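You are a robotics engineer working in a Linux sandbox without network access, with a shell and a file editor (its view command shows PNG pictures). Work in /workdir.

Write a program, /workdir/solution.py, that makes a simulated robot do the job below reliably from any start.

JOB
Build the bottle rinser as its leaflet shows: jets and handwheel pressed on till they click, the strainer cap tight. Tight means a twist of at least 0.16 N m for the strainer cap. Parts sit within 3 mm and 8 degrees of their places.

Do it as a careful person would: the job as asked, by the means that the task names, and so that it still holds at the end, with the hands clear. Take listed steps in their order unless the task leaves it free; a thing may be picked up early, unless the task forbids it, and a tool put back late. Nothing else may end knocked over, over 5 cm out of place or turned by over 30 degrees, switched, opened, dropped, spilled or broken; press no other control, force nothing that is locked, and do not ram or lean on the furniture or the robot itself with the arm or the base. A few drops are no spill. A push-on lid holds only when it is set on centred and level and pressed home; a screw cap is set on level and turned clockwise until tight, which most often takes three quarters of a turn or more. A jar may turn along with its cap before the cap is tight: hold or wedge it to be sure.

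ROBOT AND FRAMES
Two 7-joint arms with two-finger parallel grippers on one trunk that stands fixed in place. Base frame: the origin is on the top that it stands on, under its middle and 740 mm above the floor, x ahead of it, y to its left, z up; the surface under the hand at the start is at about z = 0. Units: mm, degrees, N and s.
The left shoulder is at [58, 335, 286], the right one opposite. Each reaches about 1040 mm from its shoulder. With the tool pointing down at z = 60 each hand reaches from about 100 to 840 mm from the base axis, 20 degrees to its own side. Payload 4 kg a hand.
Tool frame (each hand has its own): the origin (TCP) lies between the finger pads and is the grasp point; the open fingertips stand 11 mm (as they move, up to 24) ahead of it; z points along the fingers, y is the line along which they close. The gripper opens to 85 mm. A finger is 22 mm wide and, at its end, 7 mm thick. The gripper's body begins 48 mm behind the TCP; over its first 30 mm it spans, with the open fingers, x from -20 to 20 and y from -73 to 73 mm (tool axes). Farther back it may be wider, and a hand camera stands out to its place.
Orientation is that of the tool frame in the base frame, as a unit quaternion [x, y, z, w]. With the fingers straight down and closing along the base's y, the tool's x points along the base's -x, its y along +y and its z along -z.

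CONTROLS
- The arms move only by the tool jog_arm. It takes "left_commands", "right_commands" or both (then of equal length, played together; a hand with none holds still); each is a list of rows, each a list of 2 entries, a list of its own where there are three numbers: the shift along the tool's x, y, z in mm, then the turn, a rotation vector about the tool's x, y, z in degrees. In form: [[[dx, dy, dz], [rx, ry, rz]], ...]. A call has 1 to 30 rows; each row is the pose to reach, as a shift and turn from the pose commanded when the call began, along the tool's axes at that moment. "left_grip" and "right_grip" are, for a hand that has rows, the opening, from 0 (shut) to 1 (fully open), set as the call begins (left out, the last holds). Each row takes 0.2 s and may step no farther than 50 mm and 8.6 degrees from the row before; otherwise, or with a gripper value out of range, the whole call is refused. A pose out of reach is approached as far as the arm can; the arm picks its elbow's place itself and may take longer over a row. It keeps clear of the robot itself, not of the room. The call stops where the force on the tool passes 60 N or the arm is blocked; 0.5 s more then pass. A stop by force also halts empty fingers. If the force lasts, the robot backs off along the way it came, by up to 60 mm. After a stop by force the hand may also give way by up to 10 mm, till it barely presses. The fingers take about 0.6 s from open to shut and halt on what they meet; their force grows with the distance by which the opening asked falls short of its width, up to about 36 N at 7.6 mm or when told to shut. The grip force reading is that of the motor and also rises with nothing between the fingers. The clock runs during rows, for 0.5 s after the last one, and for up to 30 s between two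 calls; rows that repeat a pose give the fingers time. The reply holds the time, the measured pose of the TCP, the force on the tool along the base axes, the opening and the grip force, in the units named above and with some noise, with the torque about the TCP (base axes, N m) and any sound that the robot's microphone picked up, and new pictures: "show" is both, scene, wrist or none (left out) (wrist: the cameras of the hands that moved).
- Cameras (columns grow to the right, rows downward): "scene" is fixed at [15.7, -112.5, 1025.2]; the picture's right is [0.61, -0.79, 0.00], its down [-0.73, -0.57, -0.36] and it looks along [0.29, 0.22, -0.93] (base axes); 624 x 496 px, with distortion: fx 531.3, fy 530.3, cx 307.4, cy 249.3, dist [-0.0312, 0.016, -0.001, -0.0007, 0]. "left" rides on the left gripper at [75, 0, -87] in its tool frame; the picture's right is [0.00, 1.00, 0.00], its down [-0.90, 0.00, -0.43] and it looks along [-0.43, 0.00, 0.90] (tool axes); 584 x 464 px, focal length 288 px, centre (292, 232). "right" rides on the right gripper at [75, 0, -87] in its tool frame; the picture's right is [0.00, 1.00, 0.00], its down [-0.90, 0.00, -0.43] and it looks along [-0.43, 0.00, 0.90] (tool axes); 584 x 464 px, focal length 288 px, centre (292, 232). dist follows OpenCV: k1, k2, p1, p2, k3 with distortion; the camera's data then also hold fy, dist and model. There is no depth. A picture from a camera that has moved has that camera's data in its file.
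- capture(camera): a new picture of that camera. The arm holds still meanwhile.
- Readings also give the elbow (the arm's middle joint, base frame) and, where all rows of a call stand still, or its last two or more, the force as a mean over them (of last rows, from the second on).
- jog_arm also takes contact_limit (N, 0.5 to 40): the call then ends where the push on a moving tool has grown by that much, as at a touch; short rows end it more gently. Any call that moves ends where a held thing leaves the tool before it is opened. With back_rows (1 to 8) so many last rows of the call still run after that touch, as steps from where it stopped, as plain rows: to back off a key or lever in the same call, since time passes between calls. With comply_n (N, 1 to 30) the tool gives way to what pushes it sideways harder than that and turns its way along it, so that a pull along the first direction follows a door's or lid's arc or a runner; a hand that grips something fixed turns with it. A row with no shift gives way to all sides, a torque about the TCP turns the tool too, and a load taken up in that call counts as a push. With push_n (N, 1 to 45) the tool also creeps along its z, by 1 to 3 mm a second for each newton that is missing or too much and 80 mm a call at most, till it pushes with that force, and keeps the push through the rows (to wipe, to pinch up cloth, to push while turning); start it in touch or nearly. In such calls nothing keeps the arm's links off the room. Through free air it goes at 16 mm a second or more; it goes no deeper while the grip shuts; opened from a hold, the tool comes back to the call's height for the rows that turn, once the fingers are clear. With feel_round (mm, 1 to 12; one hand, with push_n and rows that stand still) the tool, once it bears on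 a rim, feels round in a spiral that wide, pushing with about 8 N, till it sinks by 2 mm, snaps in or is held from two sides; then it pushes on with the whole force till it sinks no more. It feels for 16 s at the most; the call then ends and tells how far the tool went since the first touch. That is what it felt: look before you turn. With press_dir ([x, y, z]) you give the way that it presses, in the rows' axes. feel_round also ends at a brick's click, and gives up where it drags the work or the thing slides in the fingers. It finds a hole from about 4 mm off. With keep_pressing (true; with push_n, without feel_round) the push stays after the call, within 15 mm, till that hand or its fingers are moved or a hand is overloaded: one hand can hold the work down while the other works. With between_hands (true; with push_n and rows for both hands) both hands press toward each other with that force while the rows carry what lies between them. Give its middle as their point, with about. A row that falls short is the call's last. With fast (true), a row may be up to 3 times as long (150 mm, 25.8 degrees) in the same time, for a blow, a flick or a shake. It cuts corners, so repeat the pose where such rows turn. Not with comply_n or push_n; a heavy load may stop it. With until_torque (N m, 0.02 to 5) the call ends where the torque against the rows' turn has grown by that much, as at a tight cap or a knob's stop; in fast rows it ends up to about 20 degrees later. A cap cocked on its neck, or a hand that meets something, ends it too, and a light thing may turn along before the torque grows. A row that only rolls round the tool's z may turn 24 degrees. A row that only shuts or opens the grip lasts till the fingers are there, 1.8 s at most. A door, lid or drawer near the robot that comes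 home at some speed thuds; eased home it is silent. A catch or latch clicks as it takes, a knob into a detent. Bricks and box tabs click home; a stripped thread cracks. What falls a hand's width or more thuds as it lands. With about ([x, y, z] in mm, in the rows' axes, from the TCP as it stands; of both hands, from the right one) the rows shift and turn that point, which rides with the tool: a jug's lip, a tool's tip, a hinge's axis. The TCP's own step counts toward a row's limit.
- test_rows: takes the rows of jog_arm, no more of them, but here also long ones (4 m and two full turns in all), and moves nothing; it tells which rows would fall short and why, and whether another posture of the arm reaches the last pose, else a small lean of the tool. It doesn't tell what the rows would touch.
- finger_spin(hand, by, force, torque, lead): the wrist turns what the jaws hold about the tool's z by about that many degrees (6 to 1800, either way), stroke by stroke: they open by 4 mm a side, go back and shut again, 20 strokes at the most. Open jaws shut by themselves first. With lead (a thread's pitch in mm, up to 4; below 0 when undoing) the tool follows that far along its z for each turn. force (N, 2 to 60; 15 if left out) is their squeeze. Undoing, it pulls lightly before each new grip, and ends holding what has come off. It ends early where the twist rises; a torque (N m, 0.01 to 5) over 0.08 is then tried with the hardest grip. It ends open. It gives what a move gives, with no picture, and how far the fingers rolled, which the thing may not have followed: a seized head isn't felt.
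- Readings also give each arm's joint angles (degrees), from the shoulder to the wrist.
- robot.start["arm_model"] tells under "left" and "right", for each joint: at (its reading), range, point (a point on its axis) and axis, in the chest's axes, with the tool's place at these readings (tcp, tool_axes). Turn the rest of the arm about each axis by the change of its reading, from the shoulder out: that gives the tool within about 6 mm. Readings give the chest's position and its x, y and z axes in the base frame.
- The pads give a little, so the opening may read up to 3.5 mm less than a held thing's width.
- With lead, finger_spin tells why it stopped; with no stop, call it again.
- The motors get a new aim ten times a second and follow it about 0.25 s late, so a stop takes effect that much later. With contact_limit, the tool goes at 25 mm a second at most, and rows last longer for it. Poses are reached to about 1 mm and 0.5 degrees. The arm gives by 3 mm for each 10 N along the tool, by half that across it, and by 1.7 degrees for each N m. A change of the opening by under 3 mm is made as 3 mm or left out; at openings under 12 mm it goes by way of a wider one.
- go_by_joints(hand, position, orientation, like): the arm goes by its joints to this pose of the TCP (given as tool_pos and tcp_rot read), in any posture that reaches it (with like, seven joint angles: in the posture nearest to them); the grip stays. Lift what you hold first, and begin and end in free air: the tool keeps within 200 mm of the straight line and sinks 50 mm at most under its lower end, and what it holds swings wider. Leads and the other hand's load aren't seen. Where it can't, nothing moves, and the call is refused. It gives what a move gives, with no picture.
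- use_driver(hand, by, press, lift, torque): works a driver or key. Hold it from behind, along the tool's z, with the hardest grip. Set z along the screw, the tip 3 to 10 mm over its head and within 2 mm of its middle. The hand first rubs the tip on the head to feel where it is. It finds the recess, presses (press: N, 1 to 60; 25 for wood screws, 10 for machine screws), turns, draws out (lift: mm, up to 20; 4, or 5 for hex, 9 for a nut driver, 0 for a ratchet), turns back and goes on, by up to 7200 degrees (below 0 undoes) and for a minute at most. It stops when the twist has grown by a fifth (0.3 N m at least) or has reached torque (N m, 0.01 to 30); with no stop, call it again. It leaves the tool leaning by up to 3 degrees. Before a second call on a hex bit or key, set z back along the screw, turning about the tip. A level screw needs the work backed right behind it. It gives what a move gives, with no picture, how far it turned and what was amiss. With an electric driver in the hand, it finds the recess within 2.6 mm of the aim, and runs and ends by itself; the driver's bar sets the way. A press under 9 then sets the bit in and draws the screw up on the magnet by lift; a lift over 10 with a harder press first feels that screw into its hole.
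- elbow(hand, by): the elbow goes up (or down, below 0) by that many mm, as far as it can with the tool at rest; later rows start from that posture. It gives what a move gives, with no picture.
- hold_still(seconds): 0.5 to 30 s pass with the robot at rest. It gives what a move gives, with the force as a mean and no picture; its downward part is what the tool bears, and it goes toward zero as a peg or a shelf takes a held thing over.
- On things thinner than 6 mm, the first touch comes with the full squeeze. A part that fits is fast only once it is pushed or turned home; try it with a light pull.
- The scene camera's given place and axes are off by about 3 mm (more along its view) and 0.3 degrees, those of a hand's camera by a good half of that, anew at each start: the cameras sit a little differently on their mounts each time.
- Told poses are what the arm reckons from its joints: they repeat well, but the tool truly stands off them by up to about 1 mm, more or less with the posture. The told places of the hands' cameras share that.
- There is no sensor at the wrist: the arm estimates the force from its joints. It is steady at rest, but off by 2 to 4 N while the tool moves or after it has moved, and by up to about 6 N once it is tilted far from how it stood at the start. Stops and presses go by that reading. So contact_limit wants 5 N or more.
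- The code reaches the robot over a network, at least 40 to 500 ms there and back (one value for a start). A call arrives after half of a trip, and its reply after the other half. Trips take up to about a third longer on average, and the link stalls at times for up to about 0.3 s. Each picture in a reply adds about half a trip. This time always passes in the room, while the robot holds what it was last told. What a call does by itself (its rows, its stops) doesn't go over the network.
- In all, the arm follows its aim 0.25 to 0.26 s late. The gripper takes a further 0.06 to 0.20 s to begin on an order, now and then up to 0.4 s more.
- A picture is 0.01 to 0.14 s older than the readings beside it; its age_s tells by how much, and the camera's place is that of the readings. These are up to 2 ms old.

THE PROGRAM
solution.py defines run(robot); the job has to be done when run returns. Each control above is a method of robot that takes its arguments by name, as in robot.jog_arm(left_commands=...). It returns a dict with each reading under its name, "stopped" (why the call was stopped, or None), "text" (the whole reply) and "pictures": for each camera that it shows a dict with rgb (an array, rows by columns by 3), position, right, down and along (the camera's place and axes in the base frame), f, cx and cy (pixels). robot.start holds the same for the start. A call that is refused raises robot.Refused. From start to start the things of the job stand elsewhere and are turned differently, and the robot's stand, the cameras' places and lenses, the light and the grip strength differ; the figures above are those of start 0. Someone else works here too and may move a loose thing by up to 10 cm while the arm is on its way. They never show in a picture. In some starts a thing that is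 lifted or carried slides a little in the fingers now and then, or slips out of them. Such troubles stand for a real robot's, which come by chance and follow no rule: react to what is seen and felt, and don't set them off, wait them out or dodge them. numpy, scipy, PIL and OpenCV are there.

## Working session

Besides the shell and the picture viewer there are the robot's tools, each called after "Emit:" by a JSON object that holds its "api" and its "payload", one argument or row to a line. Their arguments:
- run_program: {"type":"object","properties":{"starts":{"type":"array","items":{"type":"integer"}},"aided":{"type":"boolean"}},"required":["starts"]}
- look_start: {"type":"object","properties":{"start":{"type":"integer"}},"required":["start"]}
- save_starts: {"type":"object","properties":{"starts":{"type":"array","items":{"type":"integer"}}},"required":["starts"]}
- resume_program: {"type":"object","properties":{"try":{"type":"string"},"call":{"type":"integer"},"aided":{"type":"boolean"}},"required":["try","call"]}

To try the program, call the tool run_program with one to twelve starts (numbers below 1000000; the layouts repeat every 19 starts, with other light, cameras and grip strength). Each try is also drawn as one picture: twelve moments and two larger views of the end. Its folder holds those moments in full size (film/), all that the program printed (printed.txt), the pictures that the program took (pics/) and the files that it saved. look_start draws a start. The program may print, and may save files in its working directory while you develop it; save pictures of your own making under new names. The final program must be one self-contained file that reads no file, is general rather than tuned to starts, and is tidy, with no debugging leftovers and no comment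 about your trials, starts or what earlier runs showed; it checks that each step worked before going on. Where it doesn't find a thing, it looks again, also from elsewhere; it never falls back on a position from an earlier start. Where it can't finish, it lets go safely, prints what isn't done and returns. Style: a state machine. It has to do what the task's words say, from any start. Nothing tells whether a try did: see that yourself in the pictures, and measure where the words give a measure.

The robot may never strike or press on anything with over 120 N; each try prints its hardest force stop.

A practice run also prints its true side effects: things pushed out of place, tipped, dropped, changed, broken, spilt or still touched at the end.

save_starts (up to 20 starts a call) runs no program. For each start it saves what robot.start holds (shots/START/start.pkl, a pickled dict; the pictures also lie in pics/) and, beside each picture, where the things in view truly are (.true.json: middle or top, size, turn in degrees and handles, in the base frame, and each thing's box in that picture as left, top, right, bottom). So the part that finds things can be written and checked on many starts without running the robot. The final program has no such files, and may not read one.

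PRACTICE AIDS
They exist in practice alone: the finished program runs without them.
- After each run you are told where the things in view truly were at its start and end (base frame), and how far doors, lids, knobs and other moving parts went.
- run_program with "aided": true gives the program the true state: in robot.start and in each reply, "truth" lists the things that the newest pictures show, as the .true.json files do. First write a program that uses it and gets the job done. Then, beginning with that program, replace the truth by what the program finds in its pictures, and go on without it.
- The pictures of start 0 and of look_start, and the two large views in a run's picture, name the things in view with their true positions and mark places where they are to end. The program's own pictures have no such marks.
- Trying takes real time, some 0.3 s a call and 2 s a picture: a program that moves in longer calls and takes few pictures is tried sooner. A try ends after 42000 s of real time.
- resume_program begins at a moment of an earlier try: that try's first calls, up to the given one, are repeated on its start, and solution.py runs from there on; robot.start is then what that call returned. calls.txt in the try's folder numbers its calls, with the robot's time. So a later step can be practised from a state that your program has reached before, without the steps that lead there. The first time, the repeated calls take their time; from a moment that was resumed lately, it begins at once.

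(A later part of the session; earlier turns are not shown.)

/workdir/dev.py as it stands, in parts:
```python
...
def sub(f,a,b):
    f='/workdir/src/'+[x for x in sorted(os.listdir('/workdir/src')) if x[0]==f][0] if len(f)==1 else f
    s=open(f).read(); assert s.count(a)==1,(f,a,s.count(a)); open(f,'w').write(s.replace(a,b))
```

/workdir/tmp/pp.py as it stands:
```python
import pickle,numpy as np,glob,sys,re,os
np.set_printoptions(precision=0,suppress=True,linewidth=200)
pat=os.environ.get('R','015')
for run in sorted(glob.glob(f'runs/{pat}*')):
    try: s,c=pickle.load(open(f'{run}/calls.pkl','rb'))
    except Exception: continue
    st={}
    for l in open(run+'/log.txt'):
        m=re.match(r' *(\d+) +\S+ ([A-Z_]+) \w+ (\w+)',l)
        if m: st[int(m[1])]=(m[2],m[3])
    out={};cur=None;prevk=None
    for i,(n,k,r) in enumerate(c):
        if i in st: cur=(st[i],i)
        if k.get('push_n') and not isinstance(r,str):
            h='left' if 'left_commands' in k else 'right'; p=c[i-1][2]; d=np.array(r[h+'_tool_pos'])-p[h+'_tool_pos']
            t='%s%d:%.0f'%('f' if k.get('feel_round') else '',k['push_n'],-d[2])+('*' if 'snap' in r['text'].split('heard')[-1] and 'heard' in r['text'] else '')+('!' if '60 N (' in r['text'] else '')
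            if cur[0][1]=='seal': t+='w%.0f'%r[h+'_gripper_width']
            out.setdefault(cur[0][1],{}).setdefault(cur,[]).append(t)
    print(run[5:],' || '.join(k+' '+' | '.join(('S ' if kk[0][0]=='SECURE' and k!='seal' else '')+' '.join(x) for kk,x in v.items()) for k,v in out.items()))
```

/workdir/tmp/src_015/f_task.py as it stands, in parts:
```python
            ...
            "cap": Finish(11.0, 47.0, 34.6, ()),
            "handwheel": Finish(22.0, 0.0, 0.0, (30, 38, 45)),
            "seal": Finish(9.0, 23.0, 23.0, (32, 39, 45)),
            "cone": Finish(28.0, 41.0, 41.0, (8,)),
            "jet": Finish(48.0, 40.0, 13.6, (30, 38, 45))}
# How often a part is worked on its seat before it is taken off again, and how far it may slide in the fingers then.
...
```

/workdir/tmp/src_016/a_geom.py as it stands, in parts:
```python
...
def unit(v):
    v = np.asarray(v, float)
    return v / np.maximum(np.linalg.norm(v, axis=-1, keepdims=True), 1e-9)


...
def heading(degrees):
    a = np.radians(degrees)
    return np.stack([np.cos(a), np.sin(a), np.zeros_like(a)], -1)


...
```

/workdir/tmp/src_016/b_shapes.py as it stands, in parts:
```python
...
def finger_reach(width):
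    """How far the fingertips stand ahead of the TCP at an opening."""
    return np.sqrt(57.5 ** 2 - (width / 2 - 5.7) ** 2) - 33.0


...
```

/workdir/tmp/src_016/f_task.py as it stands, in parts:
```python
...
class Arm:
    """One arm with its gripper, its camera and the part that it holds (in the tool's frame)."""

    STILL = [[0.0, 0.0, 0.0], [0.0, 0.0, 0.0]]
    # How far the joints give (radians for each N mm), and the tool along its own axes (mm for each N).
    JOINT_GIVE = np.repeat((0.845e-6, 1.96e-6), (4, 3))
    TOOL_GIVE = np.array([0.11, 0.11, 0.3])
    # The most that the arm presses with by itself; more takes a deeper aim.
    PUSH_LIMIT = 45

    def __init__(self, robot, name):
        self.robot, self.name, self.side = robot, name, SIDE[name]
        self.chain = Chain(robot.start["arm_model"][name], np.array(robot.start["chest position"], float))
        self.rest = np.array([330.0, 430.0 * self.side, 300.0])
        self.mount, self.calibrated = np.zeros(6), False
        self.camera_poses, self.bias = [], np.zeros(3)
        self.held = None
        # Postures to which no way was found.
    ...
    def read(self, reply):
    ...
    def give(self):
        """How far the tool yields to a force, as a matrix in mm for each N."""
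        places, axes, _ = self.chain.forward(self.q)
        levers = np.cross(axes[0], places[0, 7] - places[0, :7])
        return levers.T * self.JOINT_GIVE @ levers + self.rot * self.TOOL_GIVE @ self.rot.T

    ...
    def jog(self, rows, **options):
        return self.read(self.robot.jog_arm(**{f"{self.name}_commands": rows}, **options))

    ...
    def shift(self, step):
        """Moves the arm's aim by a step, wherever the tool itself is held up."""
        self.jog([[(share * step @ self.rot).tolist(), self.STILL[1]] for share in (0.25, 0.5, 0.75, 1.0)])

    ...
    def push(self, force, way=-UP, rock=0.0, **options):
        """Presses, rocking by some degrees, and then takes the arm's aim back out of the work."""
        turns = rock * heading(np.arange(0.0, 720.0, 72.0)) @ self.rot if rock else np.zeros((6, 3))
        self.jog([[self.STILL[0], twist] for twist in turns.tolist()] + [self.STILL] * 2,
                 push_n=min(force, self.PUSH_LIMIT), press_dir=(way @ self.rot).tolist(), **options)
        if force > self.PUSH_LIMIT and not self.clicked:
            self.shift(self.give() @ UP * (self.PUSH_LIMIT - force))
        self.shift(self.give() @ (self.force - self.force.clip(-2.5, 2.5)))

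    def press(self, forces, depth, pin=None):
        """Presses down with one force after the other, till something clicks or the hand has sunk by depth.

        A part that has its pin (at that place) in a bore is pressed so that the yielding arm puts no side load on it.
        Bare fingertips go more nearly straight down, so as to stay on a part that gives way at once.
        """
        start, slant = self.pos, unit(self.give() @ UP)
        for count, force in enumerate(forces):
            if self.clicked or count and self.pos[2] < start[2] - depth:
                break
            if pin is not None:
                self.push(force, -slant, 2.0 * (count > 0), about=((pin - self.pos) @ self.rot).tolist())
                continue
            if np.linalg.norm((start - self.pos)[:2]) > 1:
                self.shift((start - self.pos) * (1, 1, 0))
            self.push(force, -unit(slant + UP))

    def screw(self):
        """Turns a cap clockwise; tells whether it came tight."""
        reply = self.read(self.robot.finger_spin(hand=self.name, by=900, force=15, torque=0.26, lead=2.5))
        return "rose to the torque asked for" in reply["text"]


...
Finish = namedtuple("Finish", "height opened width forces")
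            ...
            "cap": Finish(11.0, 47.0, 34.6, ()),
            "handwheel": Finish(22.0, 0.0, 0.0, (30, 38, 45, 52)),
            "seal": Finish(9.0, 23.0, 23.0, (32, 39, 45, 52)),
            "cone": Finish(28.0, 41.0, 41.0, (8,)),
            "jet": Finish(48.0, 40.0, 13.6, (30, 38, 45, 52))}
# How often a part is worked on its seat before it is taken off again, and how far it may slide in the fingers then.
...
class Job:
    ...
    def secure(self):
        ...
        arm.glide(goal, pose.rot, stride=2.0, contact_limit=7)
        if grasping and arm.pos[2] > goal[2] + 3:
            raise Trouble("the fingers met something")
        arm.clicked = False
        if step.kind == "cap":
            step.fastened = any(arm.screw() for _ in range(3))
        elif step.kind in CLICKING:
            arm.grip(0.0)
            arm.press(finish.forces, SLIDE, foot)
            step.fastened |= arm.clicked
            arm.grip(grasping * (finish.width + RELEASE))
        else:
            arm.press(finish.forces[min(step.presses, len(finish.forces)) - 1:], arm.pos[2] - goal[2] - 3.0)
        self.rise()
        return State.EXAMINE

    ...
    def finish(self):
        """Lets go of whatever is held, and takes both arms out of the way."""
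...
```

Emit:
{"api": "resume_program", "payload": {
  "try": "016_start3",
  "call": 181
}}

```text
start 3: the program ran to its end; ended at 515 s after 3 calls; force stops 0; side effects: none; picture: runs/019_start3/film.png
truly, at the start (base frame, mm): cup seal middle [372.0, 355.0, 14.0], turned 80.0 degrees; neck cone middle [201.0, 313.0, 20.0], turned -98.0 degrees; cup seal middle [211.0, 227.0, 13.0], turned 18.0 degrees; neck cone middle [345.0, 173.0, 26.0], turned -90.0 degrees; cup seal middle [298.0, 287.0, 17.0], turned 165.0 degrees; neck cone middle [489.0, 266.0, 21.0], turned -35.0 degrees; cup seal middle [390.0, -183.0, 17.0], turned 79.0 degrees; neck cone middle [430.0, 173.0, 26.0], turned -90.0 degrees; mesh strainer middle [174.0, 113.0, 17.0], turned -77.0 degrees; spray jet middle [484.0, -86.0, 17.0], turned 148.0 degrees; spray jet middle [445.0, -182.0, 57.0], turned -90.0 degrees; spray jet middle [323.0, -291.0, 22.0], turned 175.0 degrees; spray jet middle [380.0, -391.0, 10.0], turned -110.0 degrees; strainer cap middle [382.0, -282.0, 26.0], turned 26.0 degrees; valve handwheel middle [315.0, -345.0, 23.0], turned 140.0 degrees; rinser leaflet middle [622.0, -2.0, 133.0], turned -90.0 degrees
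truly, at the end (base frame, mm): cup seal middle [372.0, 355.0, 14.0], turned 80.0 degrees; neck cone middle [201.0, 313.0, 20.0], turned -98.0 degrees; cup seal middle [211.0, 228.0, 13.0], turned 18.0 degrees; neck cone middle [345.0, 173.0, 26.0], turned -90.0 degrees; cup seal middle [298.0, 287.0, 17.0], turned 165.0 degrees; neck cone middle [489.0, 267.0, 21.0], turned -35.0 degrees; cup seal middle [371.0, 70.0, 52.0], turned 80.0 degrees; neck cone middle [430.0, 173.0, 26.0], turned -90.0 degrees; spray jet middle [323.0, -290.0, 22.0], turned 175.0 degrees; strainer cap middle [372.0, -88.0, 64.0], turned 138.0 degrees; valve handwheel middle [285.0, -88.0, 59.0], turned -117.0 degrees; rinser base middle [338.0, 0.0, 36.0], turned -90.0 degrees; yellow parts board middle [347.0, 0.0, 14.0], turned -90.0 degrees; rinser leaflet middle [622.0, -2.0, 133.0], turned -90.0 degrees; blue work t-shirt middle [355.0, 568.0, 44.0], its own corners (two of the hem, then the upper outer ends) [[449.0, 577.0, 5.0], [344.0, 548.0, 2.0], [435.0, 697.0, 12.0], [424.0, 508.0, 1.0]], the middle of its top edge [244.0, 600.0, 5.0], 12% lying open
start 504.9 [371.6, 70.8, 82.1] [1.9, -2.4, 7.6] 23.6 []
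circle 510.7 [371.8, 71.1, 82.0] [-0.4, -3.3, 10.5] 23.2 []
push 513.1 [371.8, 71.5, 81.6] [-4.3, -8.8, 31.6] 24.4 []
up 515.1 [372.3, 72.5, 90.5] [0.1, -0.4, 0.0] 22.8 ['stopped in row 7 (right hand): the held thing left the tool; the commanded pose is now the measured one']
```

```bash
cd /workdir && cat > solution.py <<'EOF'
import numpy as np
from scipy.spatial.transform import Rotation
def show(tag,r,h='right'):
    print(tag,r['t'],r[h+'_tool_pos'],r[h+'_ft_force'],r[h+'_ft_torque'],r[h+'_gripper_width'],r['stopped'] or '')
    for t in r.get('truth') or []:
        if t['name']=='cup seal' and abs(t['centre'][1]-70)<10: print('    ',{k:v for k,v in t.items() if k not in('name','box')})
    return r
S=[[0,0,0],[0,0,0]]
def run(robot):
    r=show('start',robot.start)
    print(r['right_tcp_rot'])
    r=show('look',robot.jog_arm(right_commands=[S],show='wrist'))
    r=show('push',robot.jog_arm(right_commands=[S]*8,push_n=32,show='wrist'))
    a=np.radians(np.arange(1,25)*30.0); rad=4*np.minimum(1,np.minimum(np.arange(1,25),np.arange(23,-1,-1))/3)
    rows=[[[0,0,0.0],[q*np.cos(b),q*np.sin(b),0]] for q,b in zip(rad,a)]
    r=show('rock',robot.jog_arm(right_commands=rows+[S],push_n=32,about=[0,0,24.0],show='wrist'))
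    show('up',robot.jog_arm(right_commands=[[[0,0,-4.0*i],[0,0,0]] for i in range(1,12)],show='wrist'))
EOF
```

```text
(no output)
```

Emit:
{"api": "resume_program", "payload": {
  "try": "016_start3",
  "call": 179,
  "aided": true
}}

```text
start 3: the program ran to its end; ended at 514 s after 4 calls; force stops 0; side effects: none; picture: runs/020_start3/film.png
truly, at the start (base frame, mm): cup seal middle [372.0, 355.0, 14.0], turned 80.0 degrees; neck cone middle [201.0, 313.0, 20.0], turned -98.0 degrees; cup seal middle [211.0, 227.0, 13.0], turned 18.0 degrees; neck cone middle [345.0, 173.0, 26.0], turned -90.0 degrees; cup seal middle [298.0, 287.0, 17.0], turned 165.0 degrees; neck cone middle [489.0, 266.0, 21.0], turned -35.0 degrees; cup seal middle [390.0, -183.0, 17.0], turned 79.0 degrees; neck cone middle [430.0, 173.0, 26.0], turned -90.0 degrees; mesh strainer middle [174.0, 113.0, 17.0], turned -77.0 degrees; spray jet middle [484.0, -86.0, 17.0], turned 148.0 degrees; spray jet middle [445.0, -182.0, 57.0], turned -90.0 degrees; spray jet middle [323.0, -291.0, 22.0], turned 175.0 degrees; spray jet middle [380.0, -391.0, 10.0], turned -110.0 degrees; strainer cap middle [382.0, -282.0, 26.0], turned 26.0 degrees; valve handwheel middle [315.0, -345.0, 23.0], turned 140.0 degrees; rinser leaflet middle [622.0, -2.0, 133.0], turned -90.0 degrees
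truly, at the end (base frame, mm): cup seal middle [372.0, 355.0, 14.0], turned 80.0 degrees; neck cone middle [201.0, 313.0, 20.0], turned -98.0 degrees; cup seal middle [211.0, 228.0, 13.0], turned 18.0 degrees; neck cone middle [345.0, 173.0, 26.0], turned -90.0 degrees; cup seal middle [298.0, 287.0, 17.0], turned 165.0 degrees; neck cone middle [489.0, 267.0, 21.0], turned -35.0 degrees; cup seal middle [371.0, 70.0, 43.0], turned 79.0 degrees; neck cone middle [430.0, 173.0, 26.0], turned -90.0 degrees; spray jet middle [445.0, -182.0, 57.0], turned -90.0 degrees; spray jet middle [323.0, -291.0, 22.0], turned 174.0 degrees; strainer cap middle [372.0, -88.0, 64.0], turned 138.0 degrees; valve handwheel middle [285.0, -88.0, 59.0], turned -117.0 degrees; rinser base middle [338.0, 0.0, 36.0], turned -90.0 degrees; yellow parts board middle [347.0, 0.0, 14.0], turned -90.0 degrees; rinser leaflet middle [622.0, -2.0, 133.0], turned -90.0 degrees; blue work t-shirt middle [355.0, 568.0, 44.0], its own corners (two of the hem, then the upper outer ends) [[449.0, 577.0, 5.0], [344.0, 548.0, 2.0], [435.0, 697.0, 12.0], [424.0, 508.0, 1.0]], the middle of its top edge [244.0, 600.0, 5.0], 12% lying open
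start 500.9 [370.2, 70.0, 83.3] [1.3, 0.7, 0.9] [-0.25, 0.23, 0.03] 22.4 stopped in row 8 (right hand): the force on the tool changed by as much as was asked; the commanded pose now lies on the row's line, as far along as the tool got
     {'centre': [371.0, 70.0, 54.0], 'size': [34.0, 34.0, 9.0], 'yaw': 79.0, 'tilt': 1, 'foot_top_z': [49.0, 59.0]}
[1.0, -0.001, 0.003, 0.0]
look 501.9 [370.3, 70.2, 83.4] [1.1, 1.4, 0.6] [-0.28, 0.09, 0.02] 22.8 
     {'centre': [371.0, 70.0, 54.0], 'size': [34.0, 34.0, 9.0], 'yaw': 79.0, 'tilt': 1, 'foot_top_z': [49.0, 59.0]}
push 504.5 [369.9, 70.9, 74.7] [-1.2, -2.4, 14.6] [-0.05, 0.14, 0.14] 23.2 
     {'centre': [370.0, 70.0, 45.0], 'size': [34.0, 34.0, 9.0], 'yaw': 80.0, 'tilt': 2, 'foot_top_z': [40.0, 51.0]}
rock 510.4 [371.2, 73.4, 68.6] [-3.9, -3.0, 32.2] [-0.65, 0.55, 0.07] 23.6 
     {'centre': [371.0, 70.0, 41.0], 'size': [34.0, 34.0, 9.0], 'yaw': 79.0, 'tilt': 0, 'foot_top_z': [37.0, 46.0]}
up 513.6 [370.7, 69.8, 94.2] [0.4, 0.1, 0.1] [0.02, 0.14, -0.03] 22.8 
     {'centre': [371.0, 70.0, 43.0], 'size': [34.0, 34.0, 9.0], 'yaw': 79.0, 'tilt': 0, 'foot_top_z': [38.0, 47.0]}
```

```bash
cd /workdir && cat > solution.py <<'EOF'
import numpy as np
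from scipy.spatial.transform import Rotation
def show(tag,r,h='right'):
    print(tag,r['t'],r[h+'_tool_pos'],r[h+'_ft_force'],r[h+'_ft_torque'],r[h+'_gripper_width'],r['stopped'] or '')
    for t in r.get('truth') or []:
        if t['name']=='cup seal' and abs(t['centre'][1]-70)<10: print('    ',t['centre'],t['tilt'],t['foot_top_z'])
    return r
S=[[0,0,0],[0,0,0]]
def run(robot):
    r=show('start',robot.start)
    a=np.radians(np.arange(1,17)*45.0); rad=4*np.minimum(1,np.minimum(np.arange(1,17),np.arange(15,-1,-1))/2)
    rows=[[[0,0,0.0],[q*np.cos(b),q*np.sin(b),0]] for q,b in zip(rad,a)]
    r=show('rock',robot.jog_arm(right_commands=rows+[S]*2,push_n=28,about=[0,0,24.0],show='wrist'))
    show('up',robot.jog_arm(right_commands=[[[0,0,-4.0*i],[0,0,0]] for i in range(1,12)],show='wrist'))
EOF
```

```text
(no output)
```

Emit:
{"api": "resume_program", "payload": {
  "try": "016_start3",
  "call": 181,
  "aided": true
}}

```text
start 3: the program ran to its end; ended at 512 s after 2 calls; force stops 0; side effects: none; picture: runs/021_start3/film.png
truly, at the start (base frame, mm): cup seal middle [372.0, 355.0, 14.0], turned 80.0 degrees; neck cone middle [201.0, 313.0, 20.0], turned -98.0 degrees; cup seal middle [211.0, 227.0, 13.0], turned 18.0 degrees; neck cone middle [345.0, 173.0, 26.0], turned -90.0 degrees; cup seal middle [298.0, 287.0, 17.0], turned 165.0 degrees; neck cone middle [489.0, 266.0, 21.0], turned -35.0 degrees; cup seal middle [390.0, -183.0, 17.0], turned 79.0 degrees; neck cone middle [430.0, 173.0, 26.0], turned -90.0 degrees; mesh strainer middle [174.0, 113.0, 17.0], turned -77.0 degrees; spray jet middle [484.0, -86.0, 17.0], turned 148.0 degrees; spray jet middle [445.0, -182.0, 57.0], turned -90.0 degrees; spray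 jet middle [323.0, -291.0, 22.0], turned 175.0 degrees; spray jet middle [380.0, -391.0, 10.0], turned -110.0 degrees; strainer cap middle [382.0, -282.0, 26.0], turned 26.0 degrees; valve handwheel middle [315.0, -345.0, 23.0], turned 140.0 degrees; rinser leaflet middle [622.0, -2.0, 133.0], turned -90.0 degrees
truly, at the end (base frame, mm): cup seal middle [372.0, 355.0, 14.0], turned 80.0 degrees; neck cone middle [201.0, 313.0, 20.0], turned -98.0 degrees; cup seal middle [211.0, 228.0, 13.0], turned 18.0 degrees; neck cone middle [345.0, 173.0, 26.0], turned -90.0 degrees; cup seal middle [298.0, 287.0, 17.0], turned 165.0 degrees; neck cone middle [489.0, 267.0, 21.0], turned -35.0 degrees; cup seal middle [370.0, 70.0, 42.0], turned 78.0 degrees; neck cone middle [430.0, 173.0, 26.0], turned -90.0 degrees; spray jet middle [323.0, -291.0, 22.0], turned 174.0 degrees; strainer cap middle [372.0, -88.0, 64.0], turned 138.0 degrees; valve handwheel middle [285.0, -88.0, 59.0], turned -117.0 degrees; rinser base middle [338.0, 0.0, 36.0], turned -90.0 degrees; yellow parts board middle [347.0, 0.0, 14.0], turned -90.0 degrees; rinser leaflet middle [622.0, -2.0, 133.0], turned -90.0 degrees; blue work t-shirt middle [355.0, 568.0, 44.0], its own corners (two of the hem, then the upper outer ends) [[449.0, 577.0, 5.0], [344.0, 548.0, 2.0], [435.0, 697.0, 12.0], [424.0, 508.0, 1.0]], the middle of its top edge [244.0, 600.0, 5.0], 12% lying open
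start 504.9 [371.6, 70.8, 82.1] [1.9, -2.4, 7.6] [-0.13, 0.52, 0.18] 23.6 
     [371.0, 70.0, 52.0] 14 [42.0, 61.0]
rock 509.3 [371.0, 73.2, 69.3] [-7.0, -7.1, 29.6] [-0.39, 0.41, -0.02] 24.0 
     [370.0, 70.0, 42.0] 1 [37.0, 47.0]
up 511.3 [372.0, 71.6, 76.9] [0.6, 1.0, -0.1] [-0.24, 0.13, 0.01] 22.8 stopped in row 6 (right hand): the held thing left the tool; the commanded pose is now the measured one
     [370.0, 70.0, 42.0] 0 [38.0, 47.0]
```

```bash
cd /workdir; python3 - <<'EOF'
from dev import sub
sub('f','''        turns = rock * heading(np.arange(0.0, 720.0, 72.0)) @ self.rot if rock else np.zeros((6, 3))
        self.jog([[self.STILL[0], twist] for twist in turns.tolist()] + [self.STILL] * 2,
                 push_n=min(force, self.PUSH_LIMIT), press_dir=(way @ self.rot).tolist(), **options)
        if force > self.PUSH_LIMIT and not self.clicked:
            self.shift(self.give() @ UP * (self.PUSH_LIMIT - force))
''','''        turns = rock * heading(np.arange(0.0, 720.0, 51.0)) @ self.rot if rock else np.zeros((5, 3))
        self.jog([[self.STILL[0], twist] for twist in turns.tolist()] + [self.STILL] * 3,
                 push_n=force, press_dir=(way @ self.rot).tolist(), **options)
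''')
sub('f','''    # The most that the arm presses with by itself; more takes a deeper aim.
    PUSH_LIMIT = 45
''','')
s=open('src/f_task.py').read()
a=s.index('    def press(self'); b=s.index('    def screw(self')
s=s[:a]+'''    def press(self, forces, depth, pin=None):
        """Presses down with one force after the other, till something clicks or the hand has sunk by depth.

        From the second force on the hand rocks, which frees a part that has cocked. A part that has its pin (at that
        place) in a bore is pressed so that the yielding arm puts no side load on it. Bare fingertips go more nearly
        straight down, so as to stay on a part that gives way at once.
        """
        start, way, rock = self.pos, -unit(self.give() @ UP), 2.0
        if pin is None:
            way, rock, pin = unit(way - UP), 4.0, start + finger_reach(self.width) * self.rot[:, 2]
        about = ((pin - start) @ self.rot).tolist()
        for count, force in enumerate(forces):
            if self.clicked or count and self.pos[2] < start[2] - depth:
                break
            self.push(force, way, rock * (count > 0), about=about)

'''+s[b:]
open('src/f_task.py','w').write(s)
sub('f','(30, 38, 45, 52)),\n            "seal": Finish(9.0, 23.0, 23.0, (32, 39, 45, 52)),','(30, 38, 45)),\n            "seal": Finish(9.0, 23.0, 23.0, (30, 30, 37, 44)),')
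sub('f','(30, 38, 45, 52))}','(30, 38, 45))}')
sub('f','finish.forces[min(step.presses, len(finish.forces)) - 1:]','finish.forces')
EOF
./mk; n=$(grep -n "ENGAGE.*jet" runs/016_start12/log.txt | head -1 | cut -d: -f1); sed -n "$((n)),$((n+16))p" runs/016_start12/log.txt | cut -c1-200; echo; grep -n "SURVEY" -B9 runs/016_start8/log.txt | tail -10 | cut -c1-200
```

```text
2183 solution.py
 460  922.7 ENGAGE left jet [43.  70.8]
 461  940.0       jog l {'push_n': 15, 'feel_round': 4} [367.2, 71.0, 119.2] F [-1.5, -5.7, 9.2] w 13.6 ['the left tool went since the first touch: [-0.7, 0.0, -5.8]']
 462  941.4       jog l  [367.3, 70.7, 119.2] F [-0.3, -4.9, 0.9] w 13.6 
 463  942.3       jog l {'contact_limit': 7} [366.4, 71.7, 119.1] F [-3.9, -3.1, 2.2] w 13.6 
 464  944.5       jog l {'push_n': 30} [367.0, 72.0, 115.7] F [-3.1, -4.1, 31.8] w 13.6 
 465  946.0       jog l  [367.3, 71.1, 115.5] F [-2.9, -4.4, 1.4] w 13.1 ['heard: snap']
 465  946.0 LEAVE left jet [43.  70.8]
 466  947.5       jog l {'left_grip': 0.27} [367.3, 71.3, 115.5] F [-1.1, -0.1, -0.9] w 23.2 
 467  949.3       jog l  [368.9, 72.4, 163.1] F [0.4, 2.0, -2.7] w 23.2 
 467  949.3 EXAMINE left jet [43.  70.8]
 468  951.4       go_ l  [352.9, 126.7, 171.7] F [2.3, 0.7, -2.4] w 23.2 
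 470  953.7       go_ l  [312.6, 56.9, 170.7] F [2.0, 2.2, -0.4] w 23.2 
 471  953.7    base True [328.4  -1.5  38.4] yaw 0.25 score 0.78
 471  953.7    seated [-0.2 -0.8  0.3] tilt 3.3 score 0.71 err [ 0.  -1.1  0.3] tilt 3/2 0.1s
 471  953.7 CHOOSE left jet [43.  70.8]
 472  958.4       go_ l  [329.8, 429.8, 300.1] F [1.8, -0.5, -0.6] w 23.2 
 472  958.4 INSPECT right jet [-43.   70.8]

650- 549 1115.8       jog l {'left_grip': 0.27} [368.2, -15.3, 112.9] F [0.5, 0.5, 1.1] w 23.1 
651- 550 1117.6       jog l  [368.5, -13.1, 155.0] F [0.2, -0.3, -0.3] w 23.1 
652- 550 1117.6 EXAMINE left jet [ 43.  -15.2]
653- 551 1119.4       go_ l  [350.8, 40.4, 207.4] F [1.7, -0.3, -0.8] w 23.1 
654- 552 1120.6       go_ l  [351.3, 40.1, 166.9] F [1.0, -0.5, 1.2] w 23.1 
655- 554 1122.5       go_ l  [310.9, -29.4, 167.0] F [2.4, -0.5, 0.0] w 23.1 
656- 555 1122.5    base True [326.6  -1.8  37.5] yaw 0.56 score 0.76
657- 555 1122.5    seated [-0.3 -0.7  1.5] tilt 1.4 score 0.78 err [-0.1 -0.3  1. ] tilt 1/1 0.1s
658- 555 1122.5 CHOOSE left jet [ 43.  -15.2]
659: 555 1122.5 SURVEY left jet [ 43.  -15.2]
```

```bash
cd /workdir && grep -n "didn't close" -B9 -A4 runs/016_start17/log.txt | cut -c1-210; echo; grep -n "SET_DOWN" -B9 runs/016_start3/log.txt | grep "part\|held\|SET_\|PICK" | cut -c1-210;  grep -n "SET_DOWN" -B12 runs/016_start4/log.txt | grep "part\|held\|SET_\|PICK" | cut -c1-210; grep -n "SET_DOWN" -B12 runs/016_start17/log.txt | grep "part\|held\|SET_\|PICK" | cut -c1-210; grep -c REFUSED runs/016*/log.txt
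```

```text
506- 428  943.4    update {} 0.1s
507- 428  943.4 PICK right jet [43.  70.8]
508- 428  943.4    part [ 396.4 -398.6   23. ] 0.68 err [0.4 0.4 1. ] tilt 95/95 setbacks 0 | grasp ('9.7', 'pass', 23.6, 'lean 10', '[-22.    0.   14.3]') 1.9s
509- 429  947.0       jog r {'right_grip': 0.28} [435.7, -354.2, 108.1] F [0.0, -0.1, 1.8] w 23.1 
510- 430  949.7       go_ r  [393.9, -376.5, 83.9] F [-0.9, -1.5, 1.2] w 23.1 
511- 432  952.5       jog r {'contact_limit': 10} [399.0, -379.3, 50.7] F [0.1, -0.8, 1.6] w 23.1 
512- 433  954.4       jog r {'contact_limit': 8} [400.5, -380.2, 43.3] F [0.6, -0.1, 1.6] w 23.9 
513- 434  955.6       jog r {'right_grip': 0.0} [400.5, -380.2, 43.3] F [0.6, -0.2, 0.3] w 23.9 
514- 435  956.8       jog r {'right_grip': 0.39} [399.5, -380.2, 43.1] F [-1.2, 0.3, 0.6] w 33.2 
515: 435  956.8 !! TROUBLE the fingers didn't close on the jet alone
516- 435  956.8 RECOVER right jet [43.  70.8]
517- 436  958.9       jog r  [392.6, -377.7, 86.2] F [-0.4, 0.0, 2.1] w 33.2 
518- 436  958.9 CHOOSE right jet [43.  70.8]
519- 436  958.9 INSPECT right jet [43.  70.8]

277- 249  626.4    held [ 2.8  0.  26. ] pitch -40.4 d [-0.1  0.  -0. ] 0.0 score 0.48 err [-0.8  1.   0.8] tilt 41/40 0.3s
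278: 249  626.4 SET_DOWN left seal [-43.  -15.2]
349- 304  678.9 PICK left seal [-43.   70.8]
350- 304  678.9    part [212.1 294.   13.7] 0.76 err [ 0.1  1.  -0.3] tilt 35/38 setbacks 0 | grasp ('11.0', 'movi', 39.0, 'lean 41', '[-11.7   0.   22.5]') 2.7s
359- 314  703.6    held [-10.1  -0.2  23.2] pitch 69.6 d [ 0.2 -0.2  0.2] 0.0 score 0.84 err [0.5 0.3 0.3] tilt 35/38 0.0s
360: 314  703.6 SET_DOWN left seal [-43.   70.8]
639- 536 1201.3 PICK right jet [-43.   70.8]
640- 536 1201.3    part [ 519.6 -311.9    8.1] 0.55 err [ 0.6  0.1 -1.9] tilt 94/95 setbacks 0 | grasp ('18.9', 'movi', 18.6, 'lean 11', '[68.6  0.  12.1]') 0.5s
649- 546 1218.2    held [68.1 -0.2 12.8] pitch -99.9 d [-0.5 -0.2 -0.1] 0.3 score 0.61 err [-0.3  1.  -2. ] tilt 94/95 0.0s
650: 546 1218.2 SET_DOWN right jet [-43.   70.8]
runs/016_start12/log.txt:1
runs/016_start17/log.txt:1
runs/016_start3/log.txt:1
runs/016_start4/log.txt:0
runs/016_start8/log.txt:3
```

Emit:
{"api": "run_program", "payload": {
  "starts": [6,9,10,11,13],
  "aided": true
}}

```text
start 6: the program ran to its end; ended at 1434 s after 619 calls; force stops 0; side effects: none; picture: runs/022_start6/film.png
truly, at the start (base frame, mm): cup seal middle [263.0, 338.0, 17.0], turned -13.0 degrees; neck cone middle [198.0, 190.0, 20.0], turned -69.0 degrees; cup seal middle [358.0, 334.0, 17.0], turned 18.0 degrees; neck cone middle [331.0, 153.0, 26.0], turned -90.0 degrees; cup seal middle [62.0, 142.0, 5.0], turned -68.0 degrees; neck cone middle [461.0, 283.0, 26.0], turned 168.0 degrees; cup seal middle [357.0, -162.0, 17.0], turned -90.0 degrees; neck cone middle [444.0, 161.0, 26.0], turned 86.0 degrees; mesh strainer middle [300.0, -194.0, 29.0], turned 31.0 degrees; spray jet middle [500.0, 83.0, 10.0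], turned 21.0 degrees; spray jet middle [406.0, -177.0, 22.0], turned 149.0 degrees; spray jet middle [350.0, -386.0, 10.0], turned -94.0 degrees; spray jet middle [395.0, -308.0, 22.0], turned 111.0 degrees; strainer cap middle [399.0, -237.0, 26.0], turned -7.0 degrees; valve handwheel middle [248.0, -216.0, 23.0], turned -72.0 degrees; rinser leaflet middle [622.0, -13.0, 133.0], turned -87.0 degrees
truly, at the end (base frame, mm): cup seal middle [285.0, -16.0, 43.0], turned -32.0 degrees; neck cone middle [284.0, 70.0, 61.0], turned -25.0 degrees; neck cone middle [370.0, 70.0, 61.0], turned -9.0 degrees; neck cone middle [370.0, -16.0, 61.0], turned 55.0 degrees; neck cone middle [284.0, -16.0, 61.0], turned 97.0 degrees; spray jet middle [370.0, -16.0, 81.0], turned -35.0 degrees; spray jet middle [370.0, 70.0, 81.0], turned 151.0 degrees; spray jet middle [283.0, -16.0, 81.0], turned -13.0 degrees; spray jet middle [284.0, 70.0, 80.0], turned 167.0 degrees; strainer cap middle [372.0, -88.0, 64.0], turned 53.0 degrees; valve handwheel middle [285.0, -88.0, 59.0], turned 27.0 degrees; blue work t-shirt middle [355.0, 568.0, 44.0], its own corners (two of the hem, then the upper outer ends) [[449.0, 577.0, 5.0], [344.0, 548.0, 2.0], [435.0, 697.0, 12.0], [424.0, 508.0, 1.0]], the middle of its top edge [244.0, 600.0, 5.0], 12% lying open
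offer: stopped (left hand): the held thing left the tool; the commanded pose is now the measured one
recover: the jet isn't in the fingers
the rinser is built
calls 619 t 1433.6 real 2387 cpu 103 {'survey': 1, 'choose': 18, 'inspect': 16, 'pick': 16, 'carry': 20, 'insert': 15, 'engage': 7, 'leave': 15, 'examine': 20, 'secure': 5, 'offer': 5, 'take': 4, 'recover': 2, 'search': 1, 'finish': 1}

start 9: the program ran to its end; ended at 1410 s after 596 calls; force stops 0; side effects: none; picture: runs/022_start9/film.png
truly, at the start (base frame, mm): cup seal middle [131.0, 203.0, 5.0], turned -108.0 degrees; neck cone middle [261.0, 290.0, 26.0], turned 109.0 degrees; cup seal middle [223.0, 356.0, 12.0], turned -157.0 degrees; neck cone middle [368.0, 187.0, 26.0], turned 5.0 degrees; cup seal middle [348.0, 334.0, 17.0], turned -161.0 degrees; neck cone middle [457.0, 273.0, 26.0], turned -89.0 degrees; cup seal middle [361.0, -171.0, 17.0], turned -146.0 degrees; neck cone middle [455.0, 176.0, 26.0], turned -98.0 degrees; mesh strainer middle [275.0, -248.0, 29.0], turned -8.0 degrees; spray jet middle [445.0, -130.0, 57.0], turned -90.0 degrees; spray jet middle [494.0, -69.0, 16.0], turned 47.0 degrees; spray jet middle [431.0, -325.0, 22.0], turned -165.0 degrees; spray jet middle [350.0, -317.0, 22.0], turned -180.0 degrees; strainer cap middle [370.0, -251.0, 26.0], turned 8.0 degrees; valve handwheel middle [174.0, -133.0, 11.0], turned 78.0 degrees; rinser leaflet middle [627.0, -3.0, 133.0], turned -90.0 degrees
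truly, at the end (base frame, mm): cup seal middle [284.0, 70.0, 43.0], turned -136.0 degrees; neck cone middle [285.0, 70.0, 61.0], turned 92.0 degrees; cup seal middle [285.0, -17.0, 43.0], turned 91.0 degrees; neck cone middle [371.0, -16.0, 61.0], turned -85.0 degrees; neck cone middle [284.0, -16.0, 61.0], turned -79.0 degrees; cup seal middle [370.0, 70.0, 43.0], turned -105.0 degrees; neck cone middle [370.0, 70.0, 61.0], turned -77.0 degrees; spray jet middle [370.0, 70.0, 80.0], turned -31.0 degrees; spray jet middle [284.0, -16.0, 81.0], turned -105.0 degrees; spray jet middle [370.0, -16.0, 81.0], turned 142.0 degrees; spray jet middle [284.0, 70.0, 81.0], turned 143.0 degrees; strainer cap middle [372.0, -88.0, 64.0], turned 61.0 degrees; valve handwheel middle [285.0, -88.0, 59.0], turned 47.0 degrees; blue work t-shirt middle [355.0, 567.0, 44.0], its own corners (two of the hem, then the upper outer ends) [[450.0, 577.0, 5.0], [345.0, 548.0, 2.0], [435.0, 697.0, 12.0], [425.0, 508.0, 1.0]], the middle of its top edge [244.0, 600.0, 5.0], 12% lying open
pick: the fingers didn't close on the handwheel alone
the rinser is built
calls 596 t 1409.7 real 2387 cpu 85 {'survey': 1, 'choose': 18, 'inspect': 17, 'pick': 16, 'carry': 18, 'insert': 15, 'engage': 7, 'leave': 15, 'examine': 20, 'secure': 5, 'recover': 1, 'offer': 3, 'take': 3, 'finish': 1}

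start 10: the program ran to its end; ended at 1130 s after 586 calls; force stops 0; side effects: none; picture: runs/022_start10/film.png
truly, at the start (base frame, mm): cup seal middle [197.0, 170.0, 17.0], turned 143.0 degrees; neck cone middle [192.0, 330.0, 14.0], turned 34.0 degrees; cup seal middle [38.0, 205.0, 5.0], turned 151.0 degrees; neck cone middle [284.0, 163.0, 26.0], turned 135.0 degrees; cup seal middle [271.0, 287.0, 17.0], turned -158.0 degrees; neck cone middle [387.0, 278.0, 26.0], turned -150.0 degrees; cup seal middle [338.0, -218.0, 17.0], turned -153.0 degrees; neck cone middle [390.0, 138.0, 26.0], turned 100.0 degrees; mesh strainer middle [183.0, -185.0, 29.0], turned 87.0 degrees; spray jet middle [272.0, -215.0, 22.0], turned 123.0 degrees; spray jet middle [433.0, 2.0, 17.0], turned 14.0 degrees; spray jet middle [395.0, -434.0, 10.0], turned 146.0 degrees; spray jet middle [360.0, -344.0, 22.0], turned -162.0 degrees; strainer cap middle [302.0, -290.0, 26.0], turned -90.0 degrees; valve handwheel middle [180.0, -345.0, 23.0], turned -90.0 degrees; rinser leaflet middle [569.0, -51.0, 133.0], turned -90.0 degrees
truly, at the end (base frame, mm): cup seal middle [234.0, -66.0, 43.0], turned 164.0 degrees; neck cone middle [234.0, 20.0, 61.0], turned -84.0 degrees; cup seal middle [235.0, 20.0, 43.0], turned -177.0 degrees; neck cone middle [235.0, -66.0, 61.0], turned 116.0 degrees; cup seal middle [320.0, -66.0, 43.0], turned -18.0 degrees; neck cone middle [320.0, 20.0, 61.0], turned -49.0 degrees; neck cone middle [320.0, -66.0, 61.0], turned 31.0 degrees; spray jet middle [320.0, 20.0, 81.0], turned 141.0 degrees; spray jet middle [320.0, -66.0, 80.0], turned -177.0 degrees; spray jet middle [234.0, -66.0, 81.0], turned -11.0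 degrees; spray jet middle [234.0, 20.0, 81.0], turned -58.0 degrees; strainer cap middle [322.0, -138.0, 64.0], turned 49.0 degrees; valve handwheel middle [235.0, -138.0, 59.0], turned 0.0 degrees; blue work t-shirt middle [305.0, 518.0, 44.0], its own corners (two of the hem, then the upper outer ends) [[399.0, 527.0, 5.0], [294.0, 498.0, 2.0], [385.0, 647.0, 12.0], [374.0, 458.0, 1.0]], the middle of its top edge [194.0, 550.0, 5.0], 12% lying open
the rinser is built
calls 586 t 1129.5 real 1984 cpu 85 {'survey': 1, 'choose': 16, 'inspect': 15, 'pick': 15, 'carry': 18, 'insert': 15, 'engage': 7, 'leave': 15, 'examine': 20, 'secure': 5, 'offer': 3, 'take': 3, 'finish': 1}

start 11: the program ran to its end; ended at 1251 s after 604 calls; force stops 0; side effects: none; picture: runs/022_start11/film.png
truly, at the start (base frame, mm): cup seal middle [320.0, 369.0, 5.0], turned 1.0 degrees; neck cone middle [309.0, 256.0, 26.0], turned -67.0 degrees; cup seal middle [212.0, 294.0, 14.0], turned -79.0 degrees; neck cone middle [361.0, 178.0, 26.0], turned -94.0 degrees; cup seal middle [99.0, 143.0, 5.0], turned -41.0 degrees; neck cone middle [493.0, 285.0, 20.0], turned 163.0 degrees; cup seal middle [326.0, -180.0, 17.0], turned -43.0 degrees; neck cone middle [432.0, 184.0, 26.0], turned 77.0 degrees; mesh strainer middle [196.0, -139.0, 17.0], turned -24.0 degrees; spray jet middle [471.0, 24.0, 22.0], turned 14.0 degrees; spray jet middle [466.0, -25.0, 19.0], turned 47.0 degrees; spray jet middle [408.0, -314.0, 22.0], turned 155.0 degrees; spray jet middle [338.0, -356.0, 17.0], turned -36.0 degrees; strainer cap middle [380.0, -262.0, 26.0], turned 104.0 degrees; valve handwheel middle [254.0, -271.0, 23.0], turned 26.0 degrees; rinser leaflet middle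 [614.0, -49.0, 133.0], turned -88.0 degrees
truly, at the end (base frame, mm): cup seal middle [284.0, -16.0, 43.0], turned 2.0 degrees; neck cone middle [370.0, 69.0, 61.0], turned 94.0 degrees; neck cone middle [284.0, -16.0, 61.0], turned -116.0 degrees; neck cone middle [284.0, 70.0, 61.0], turned 177.0 degrees; cup seal middle [371.0, 70.0, 43.0], turned 7.0 degrees; neck cone middle [370.0, -17.0, 61.0], turned 57.0 degrees; spray jet middle [370.0, -16.0, 81.0], turned 167.0 degrees; spray jet middle [284.0, 70.0, 81.0], turned -172.0 degrees; spray jet middle [370.0, 70.0, 80.0], turned 144.0 degrees; spray jet middle [283.0, -16.0, 81.0], turned 167.0 degrees; strainer cap middle [372.0, -88.0, 64.0], turned 97.0 degrees; valve handwheel middle [285.0, -88.0, 59.0], turned 157.0 degrees; blue work t-shirt middle [355.0, 567.0, 44.0], its own corners (two of the hem, then the upper outer ends) [[450.0, 577.0, 5.0], [345.0, 548.0, 2.0], [435.0, 697.0, 12.0], [425.0, 508.0, 1.0]], the middle of its top edge [244.0, 600.0, 5.0], 12% lying open
the rinser is built
calls 604 t 1250.9 real 2320 cpu 104 {'survey': 1, 'choose': 16, 'inspect': 15, 'pick': 15, 'carry': 19, 'insert': 15, 'engage': 7, 'leave': 15, 'examine': 20, 'secure': 5, 'offer': 4, 'take': 4, 'finish': 1}

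start 13: the program ran to its end; ended at 1199 s after 598 calls; force stops 0; side effects: none; picture: runs/022_start13/film.png
truly, at the start (base frame, mm): cup seal middle [311.0, 226.0, 17.0], turned 129.0 degrees; neck cone middle [226.0, 321.0, 18.0], turned -40.0 degrees; cup seal middle [225.0, 122.0, 17.0], turned -3.0 degrees; neck cone middle [345.0, 123.0, 26.0], turned -90.0 degrees; cup seal middle [324.0, 318.0, 5.0], turned -11.0 degrees; neck cone middle [439.0, 253.0, 26.0], turned 71.0 degrees; cup seal middle [355.0, -227.0, 17.0], turned -94.0 degrees; neck cone middle [452.0, 126.0, 26.0], turned 135.0 degrees; mesh strainer middle [168.0, -178.0, 17.0], turned -74.0 degrees; spray jet middle [485.0, -61.0, 16.0], turned 24.0 degrees; spray jet middle [493.0, 16.0, 16.0], turned -81.0 degrees; spray jet middle [416.0, -409.0, 16.0], turned 5.0 degrees; spray jet middle [324.0, -408.0, 16.0], turned -69.0 degrees; strainer cap middle [379.0, -333.0, 26.0], turned -129.0 degrees; valve handwheel middle [291.0, -249.0, 23.0], turned 13.0 degrees; rinser leaflet middle [622.0, -10.0, 133.0], turned -90.0 degrees
truly, at the end (base frame, mm): cup seal middle [283.0, -66.0, 43.0], turned 111.0 degrees; neck cone middle [283.0, 20.0, 61.0], turned 2.0 degrees; cup seal middle [370.0, -66.0, 43.0], turned -124.0 degrees; neck cone middle [283.0, -65.0, 61.0], turned -73.0 degrees; neck cone middle [370.0, 20.0, 61.0], turned 56.0 degrees; cup seal middle [370.0, 20.0, 43.0], turned -36.0 degrees; neck cone middle [370.0, -66.0, 61.0], turned 114.0 degrees; spray jet middle [370.0, 20.0, 81.0], turned 98.0 degrees; spray jet middle [369.0, -66.0, 81.0], turned 163.0 degrees; spray jet middle [282.0, -65.0, 81.0], turned 7.0 degrees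; spray jet middle [284.0, 20.0, 80.0], turned 163.0 degrees; strainer cap middle [371.0, -138.0, 64.0], turned -114.0 degrees; valve handwheel middle [284.0, -138.0, 59.0], turned -27.0 degrees; blue work t-shirt middle [355.0, 518.0, 44.0], its own corners (two of the hem, then the upper outer ends) [[449.0, 527.0, 5.0], [344.0, 498.0, 2.0], [435.0, 647.0, 12.0], [424.0, 458.0, 1.0]], the middle of its top edge [244.0, 550.0, 5.0], 12% lying open
the rinser is built
calls 598 t 1199.3 real 2153 cpu 86 {'survey': 1, 'choose': 16, 'inspect': 15, 'pick': 15, 'carry': 19, 'insert': 15, 'engage': 7, 'leave': 15, 'examine': 20, 'secure': 5, 'offer': 4, 'take': 4, 'finish': 1}
```

```bash
cd /workdir; cp -r src tmp/src_022; R=022 python3 - < tmp/pp.py; grep "didn't close" -B7 -A2 runs/022_start9/log.txt | cut -c1-210; echo; grep "TROUBLE stopped" -B12 -A22 runs/022_start6/log.txt | grep -v " go_ . *\[.*w [0-9.]* $" | cut -c1-190
```

```text
022_start10 handwheel 30:4* || seal 30:13w24 | 30:12w24 | 30:14w20 | 30:14w24 || jet f15:3 30:3* | f15:6 30:3 38:12* | f15:5 30:4* | f15:6 30:5*
022_start11 strainer f9:22 || handwheel 30:4* || seal 30:14w24 | 30:3w24 30:15w24 | 30:14w24 | 30:2w24 30:13w24 || jet f15:7 30:4* | f15:6 30:4* | f15:6 30:5* | f15:6 30:5*
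022_start13 handwheel f15:7 30:2* || seal 30:13w24 | 30:12w23 | 30:3w24 30:15w24 | 30:12w24 || jet f15:8 30:0 38:9 45:13* | f15:5 30:5* | 30:9* | f15:6 30:4*
022_start6 handwheel 30:2* || seal 30:12w24 | 30:15w24 | 30:14w24 | 30:2w23 30:8w23 || jet 30:6* | f15:4 30:4* | f15:6 30:4* | f15:4 30:4*
022_start9 strainer f9:20 || handwheel f15:9* || seal 30:12w24 | 30:14w23 | 30:11w24 | 30:12w24 || jet f15:5 30:5* | f15:4 30:5* | f15:6 30:0 38:12* | f15:4 30:4*
 121  426.7    part [ 173.9 -132.6   11. ] 0.75 err [-0.1  0.4 -0. ] tilt 0/0 setbacks 0 | grasp ('1.0', 'seat', 53.6, 'lean 20', '[-5.5  0.  31.7]') 1.5s
 122  430.7       jog r {'right_grip': 0.63} [177.6, -72.1, 97.5] F [-0.6, -1.1, -0.2] w 54.8 
 123  432.5       go_ r  [179.0, -131.0, 81.5] F [0.3, 0.2, -0.4] w 54.8 
 125  436.0       jog r {'contact_limit': 10} [179.4, -131.0, 39.6] F [0.0, -1.1, 1.6] w 54.8 
 126  437.9       jog r {'contact_limit': 8} [178.5, -130.9, 31.8] F [-1.0, -0.3, 0.2] w 54.8 
 127  439.3       jog r {'right_grip': 0.33} [178.7, -131.0, 32.0] F [-0.3, 0.7, 0.7] w 27.7 
 128  440.8       jog r {'right_grip': 0.52} [178.6, -131.0, 32.0] F [-0.4, 0.8, 0.7] w 44.9 
 128  440.8 !! TROUBLE the fingers didn't close on the handwheel alone
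 128  440.8 RECOVER right handwheel [-42.9 -87.7]
 129  443.2       jog r  [179.5, -131.4, 79.5] F [-0.5, -0.8, -0.9] w 44.9 

 504 1186.8       jog l {'left_grip': 0.22} [481.3, 141.4, 96.8] F [1.7, -1.2, -1.3] w 19.2 
 507 1192.5       jog l {'contact_limit': 10} [499.6, 74.0, 37.4] F [1.5, -1.5, -1.4] w 19.2 
 508 1194.4       jog l {'contact_limit': 8} [500.3, 74.8, 29.5] F [0.9, -0.4, -1.2] w 19.2 
 509 1195.9       jog l {'left_grip': 0.0} [500.3, 74.7, 29.6] F [0.8, -0.3, -0.8] w 12.7 
 510 1197.8       jog l {'contact_limit': 20} [500.9, 75.1, 41.4] F [1.6, -1.5, -2.4] w 12.7 
 511 1199.8       jog l  [500.7, 74.6, 85.8] F [1.6, -0.2, -2.1] w 12.7 
 512 1199.8    held [29.9 -0.6 18.8] pitch -89.1 d [-0.1 -0.6  0.3] 0.8 score 0.72 err [-1.2  1.6  1.3] tilt 94/95 0.0s
 512 1199.8 CARRY left jet [ 43.  -15.2]
 512 1199.8 OFFER left jet [ 43.  -15.2]
 514 1206.0       go_ l  [369.2, 200.1, 123.3] F [1.4, -0.7, -1.5] w 0.0 ['stopped (left hand): the held thing left the tool; the commanded pose is now the measured one']
 514 1206.0 !! TROUBLE stopped (left hand): the held thing left the tool; the commanded pose is now the measured one
 514 1206.0 RECOVER left jet [ 43.  -15.2]
 515 1208.0       jog l {'contact_limit': 10} [369.6, 199.4, 138.2] F [1.9, 0.1, -2.0] w 0.0 
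 516 1209.1       jog l  [369.3, 199.6, 143.5] F [0.7, -0.1, -1.1] w 0.0 
 517 1209.1    held [29.9 -0.6 18.8] pitch -89.1 d [0. 0. 0.] 0.0 score 0.09 err [ -5.9 -11.6 108.7] tilt 66/95 0.4s
 517 1209.1 !! TROUBLE the jet isn't in the fingers
 517 1209.1 RECOVER left jet [ 43.  -15.2]
 518 1211.5       jog l  [369.7, 199.6, 163.6] F [0.5, 0.0, -1.3] w 0.0 
 518 1211.5 CHOOSE left jet [ 43.  -15.2]
 518 1211.5 SEARCH left jet [ 43.  -15.2]
 526 1225.4    update {} 1.7s ('jet', [351, -386, 11], 0.66) ('jet', [360, 204, 23], 0.7)
 526 1225.4 CHOOSE left jet [ 43.  -15.2]
 526 1225.4 INSPECT left jet [ 43.  -15.2]
 530 1233.9    update {} 0.1s
 530 1233.9 PICK left jet [ 43.  -15.2]
 530 1233.9    part [359.4 204.3  22.2] 0.69 err [-0.6  0.3  0.2] tilt 94/95 setbacks 0 | grasp ('1.8', 'pass', 31.6, 'lean 3', '[30.   0.  16.5]') 0.2s
 531 1236.2       jog l {'left_grip': 0.37} [321.7, 227.9, 117.4] F [2.4, -0.6, -2.5] w 31.9 
```

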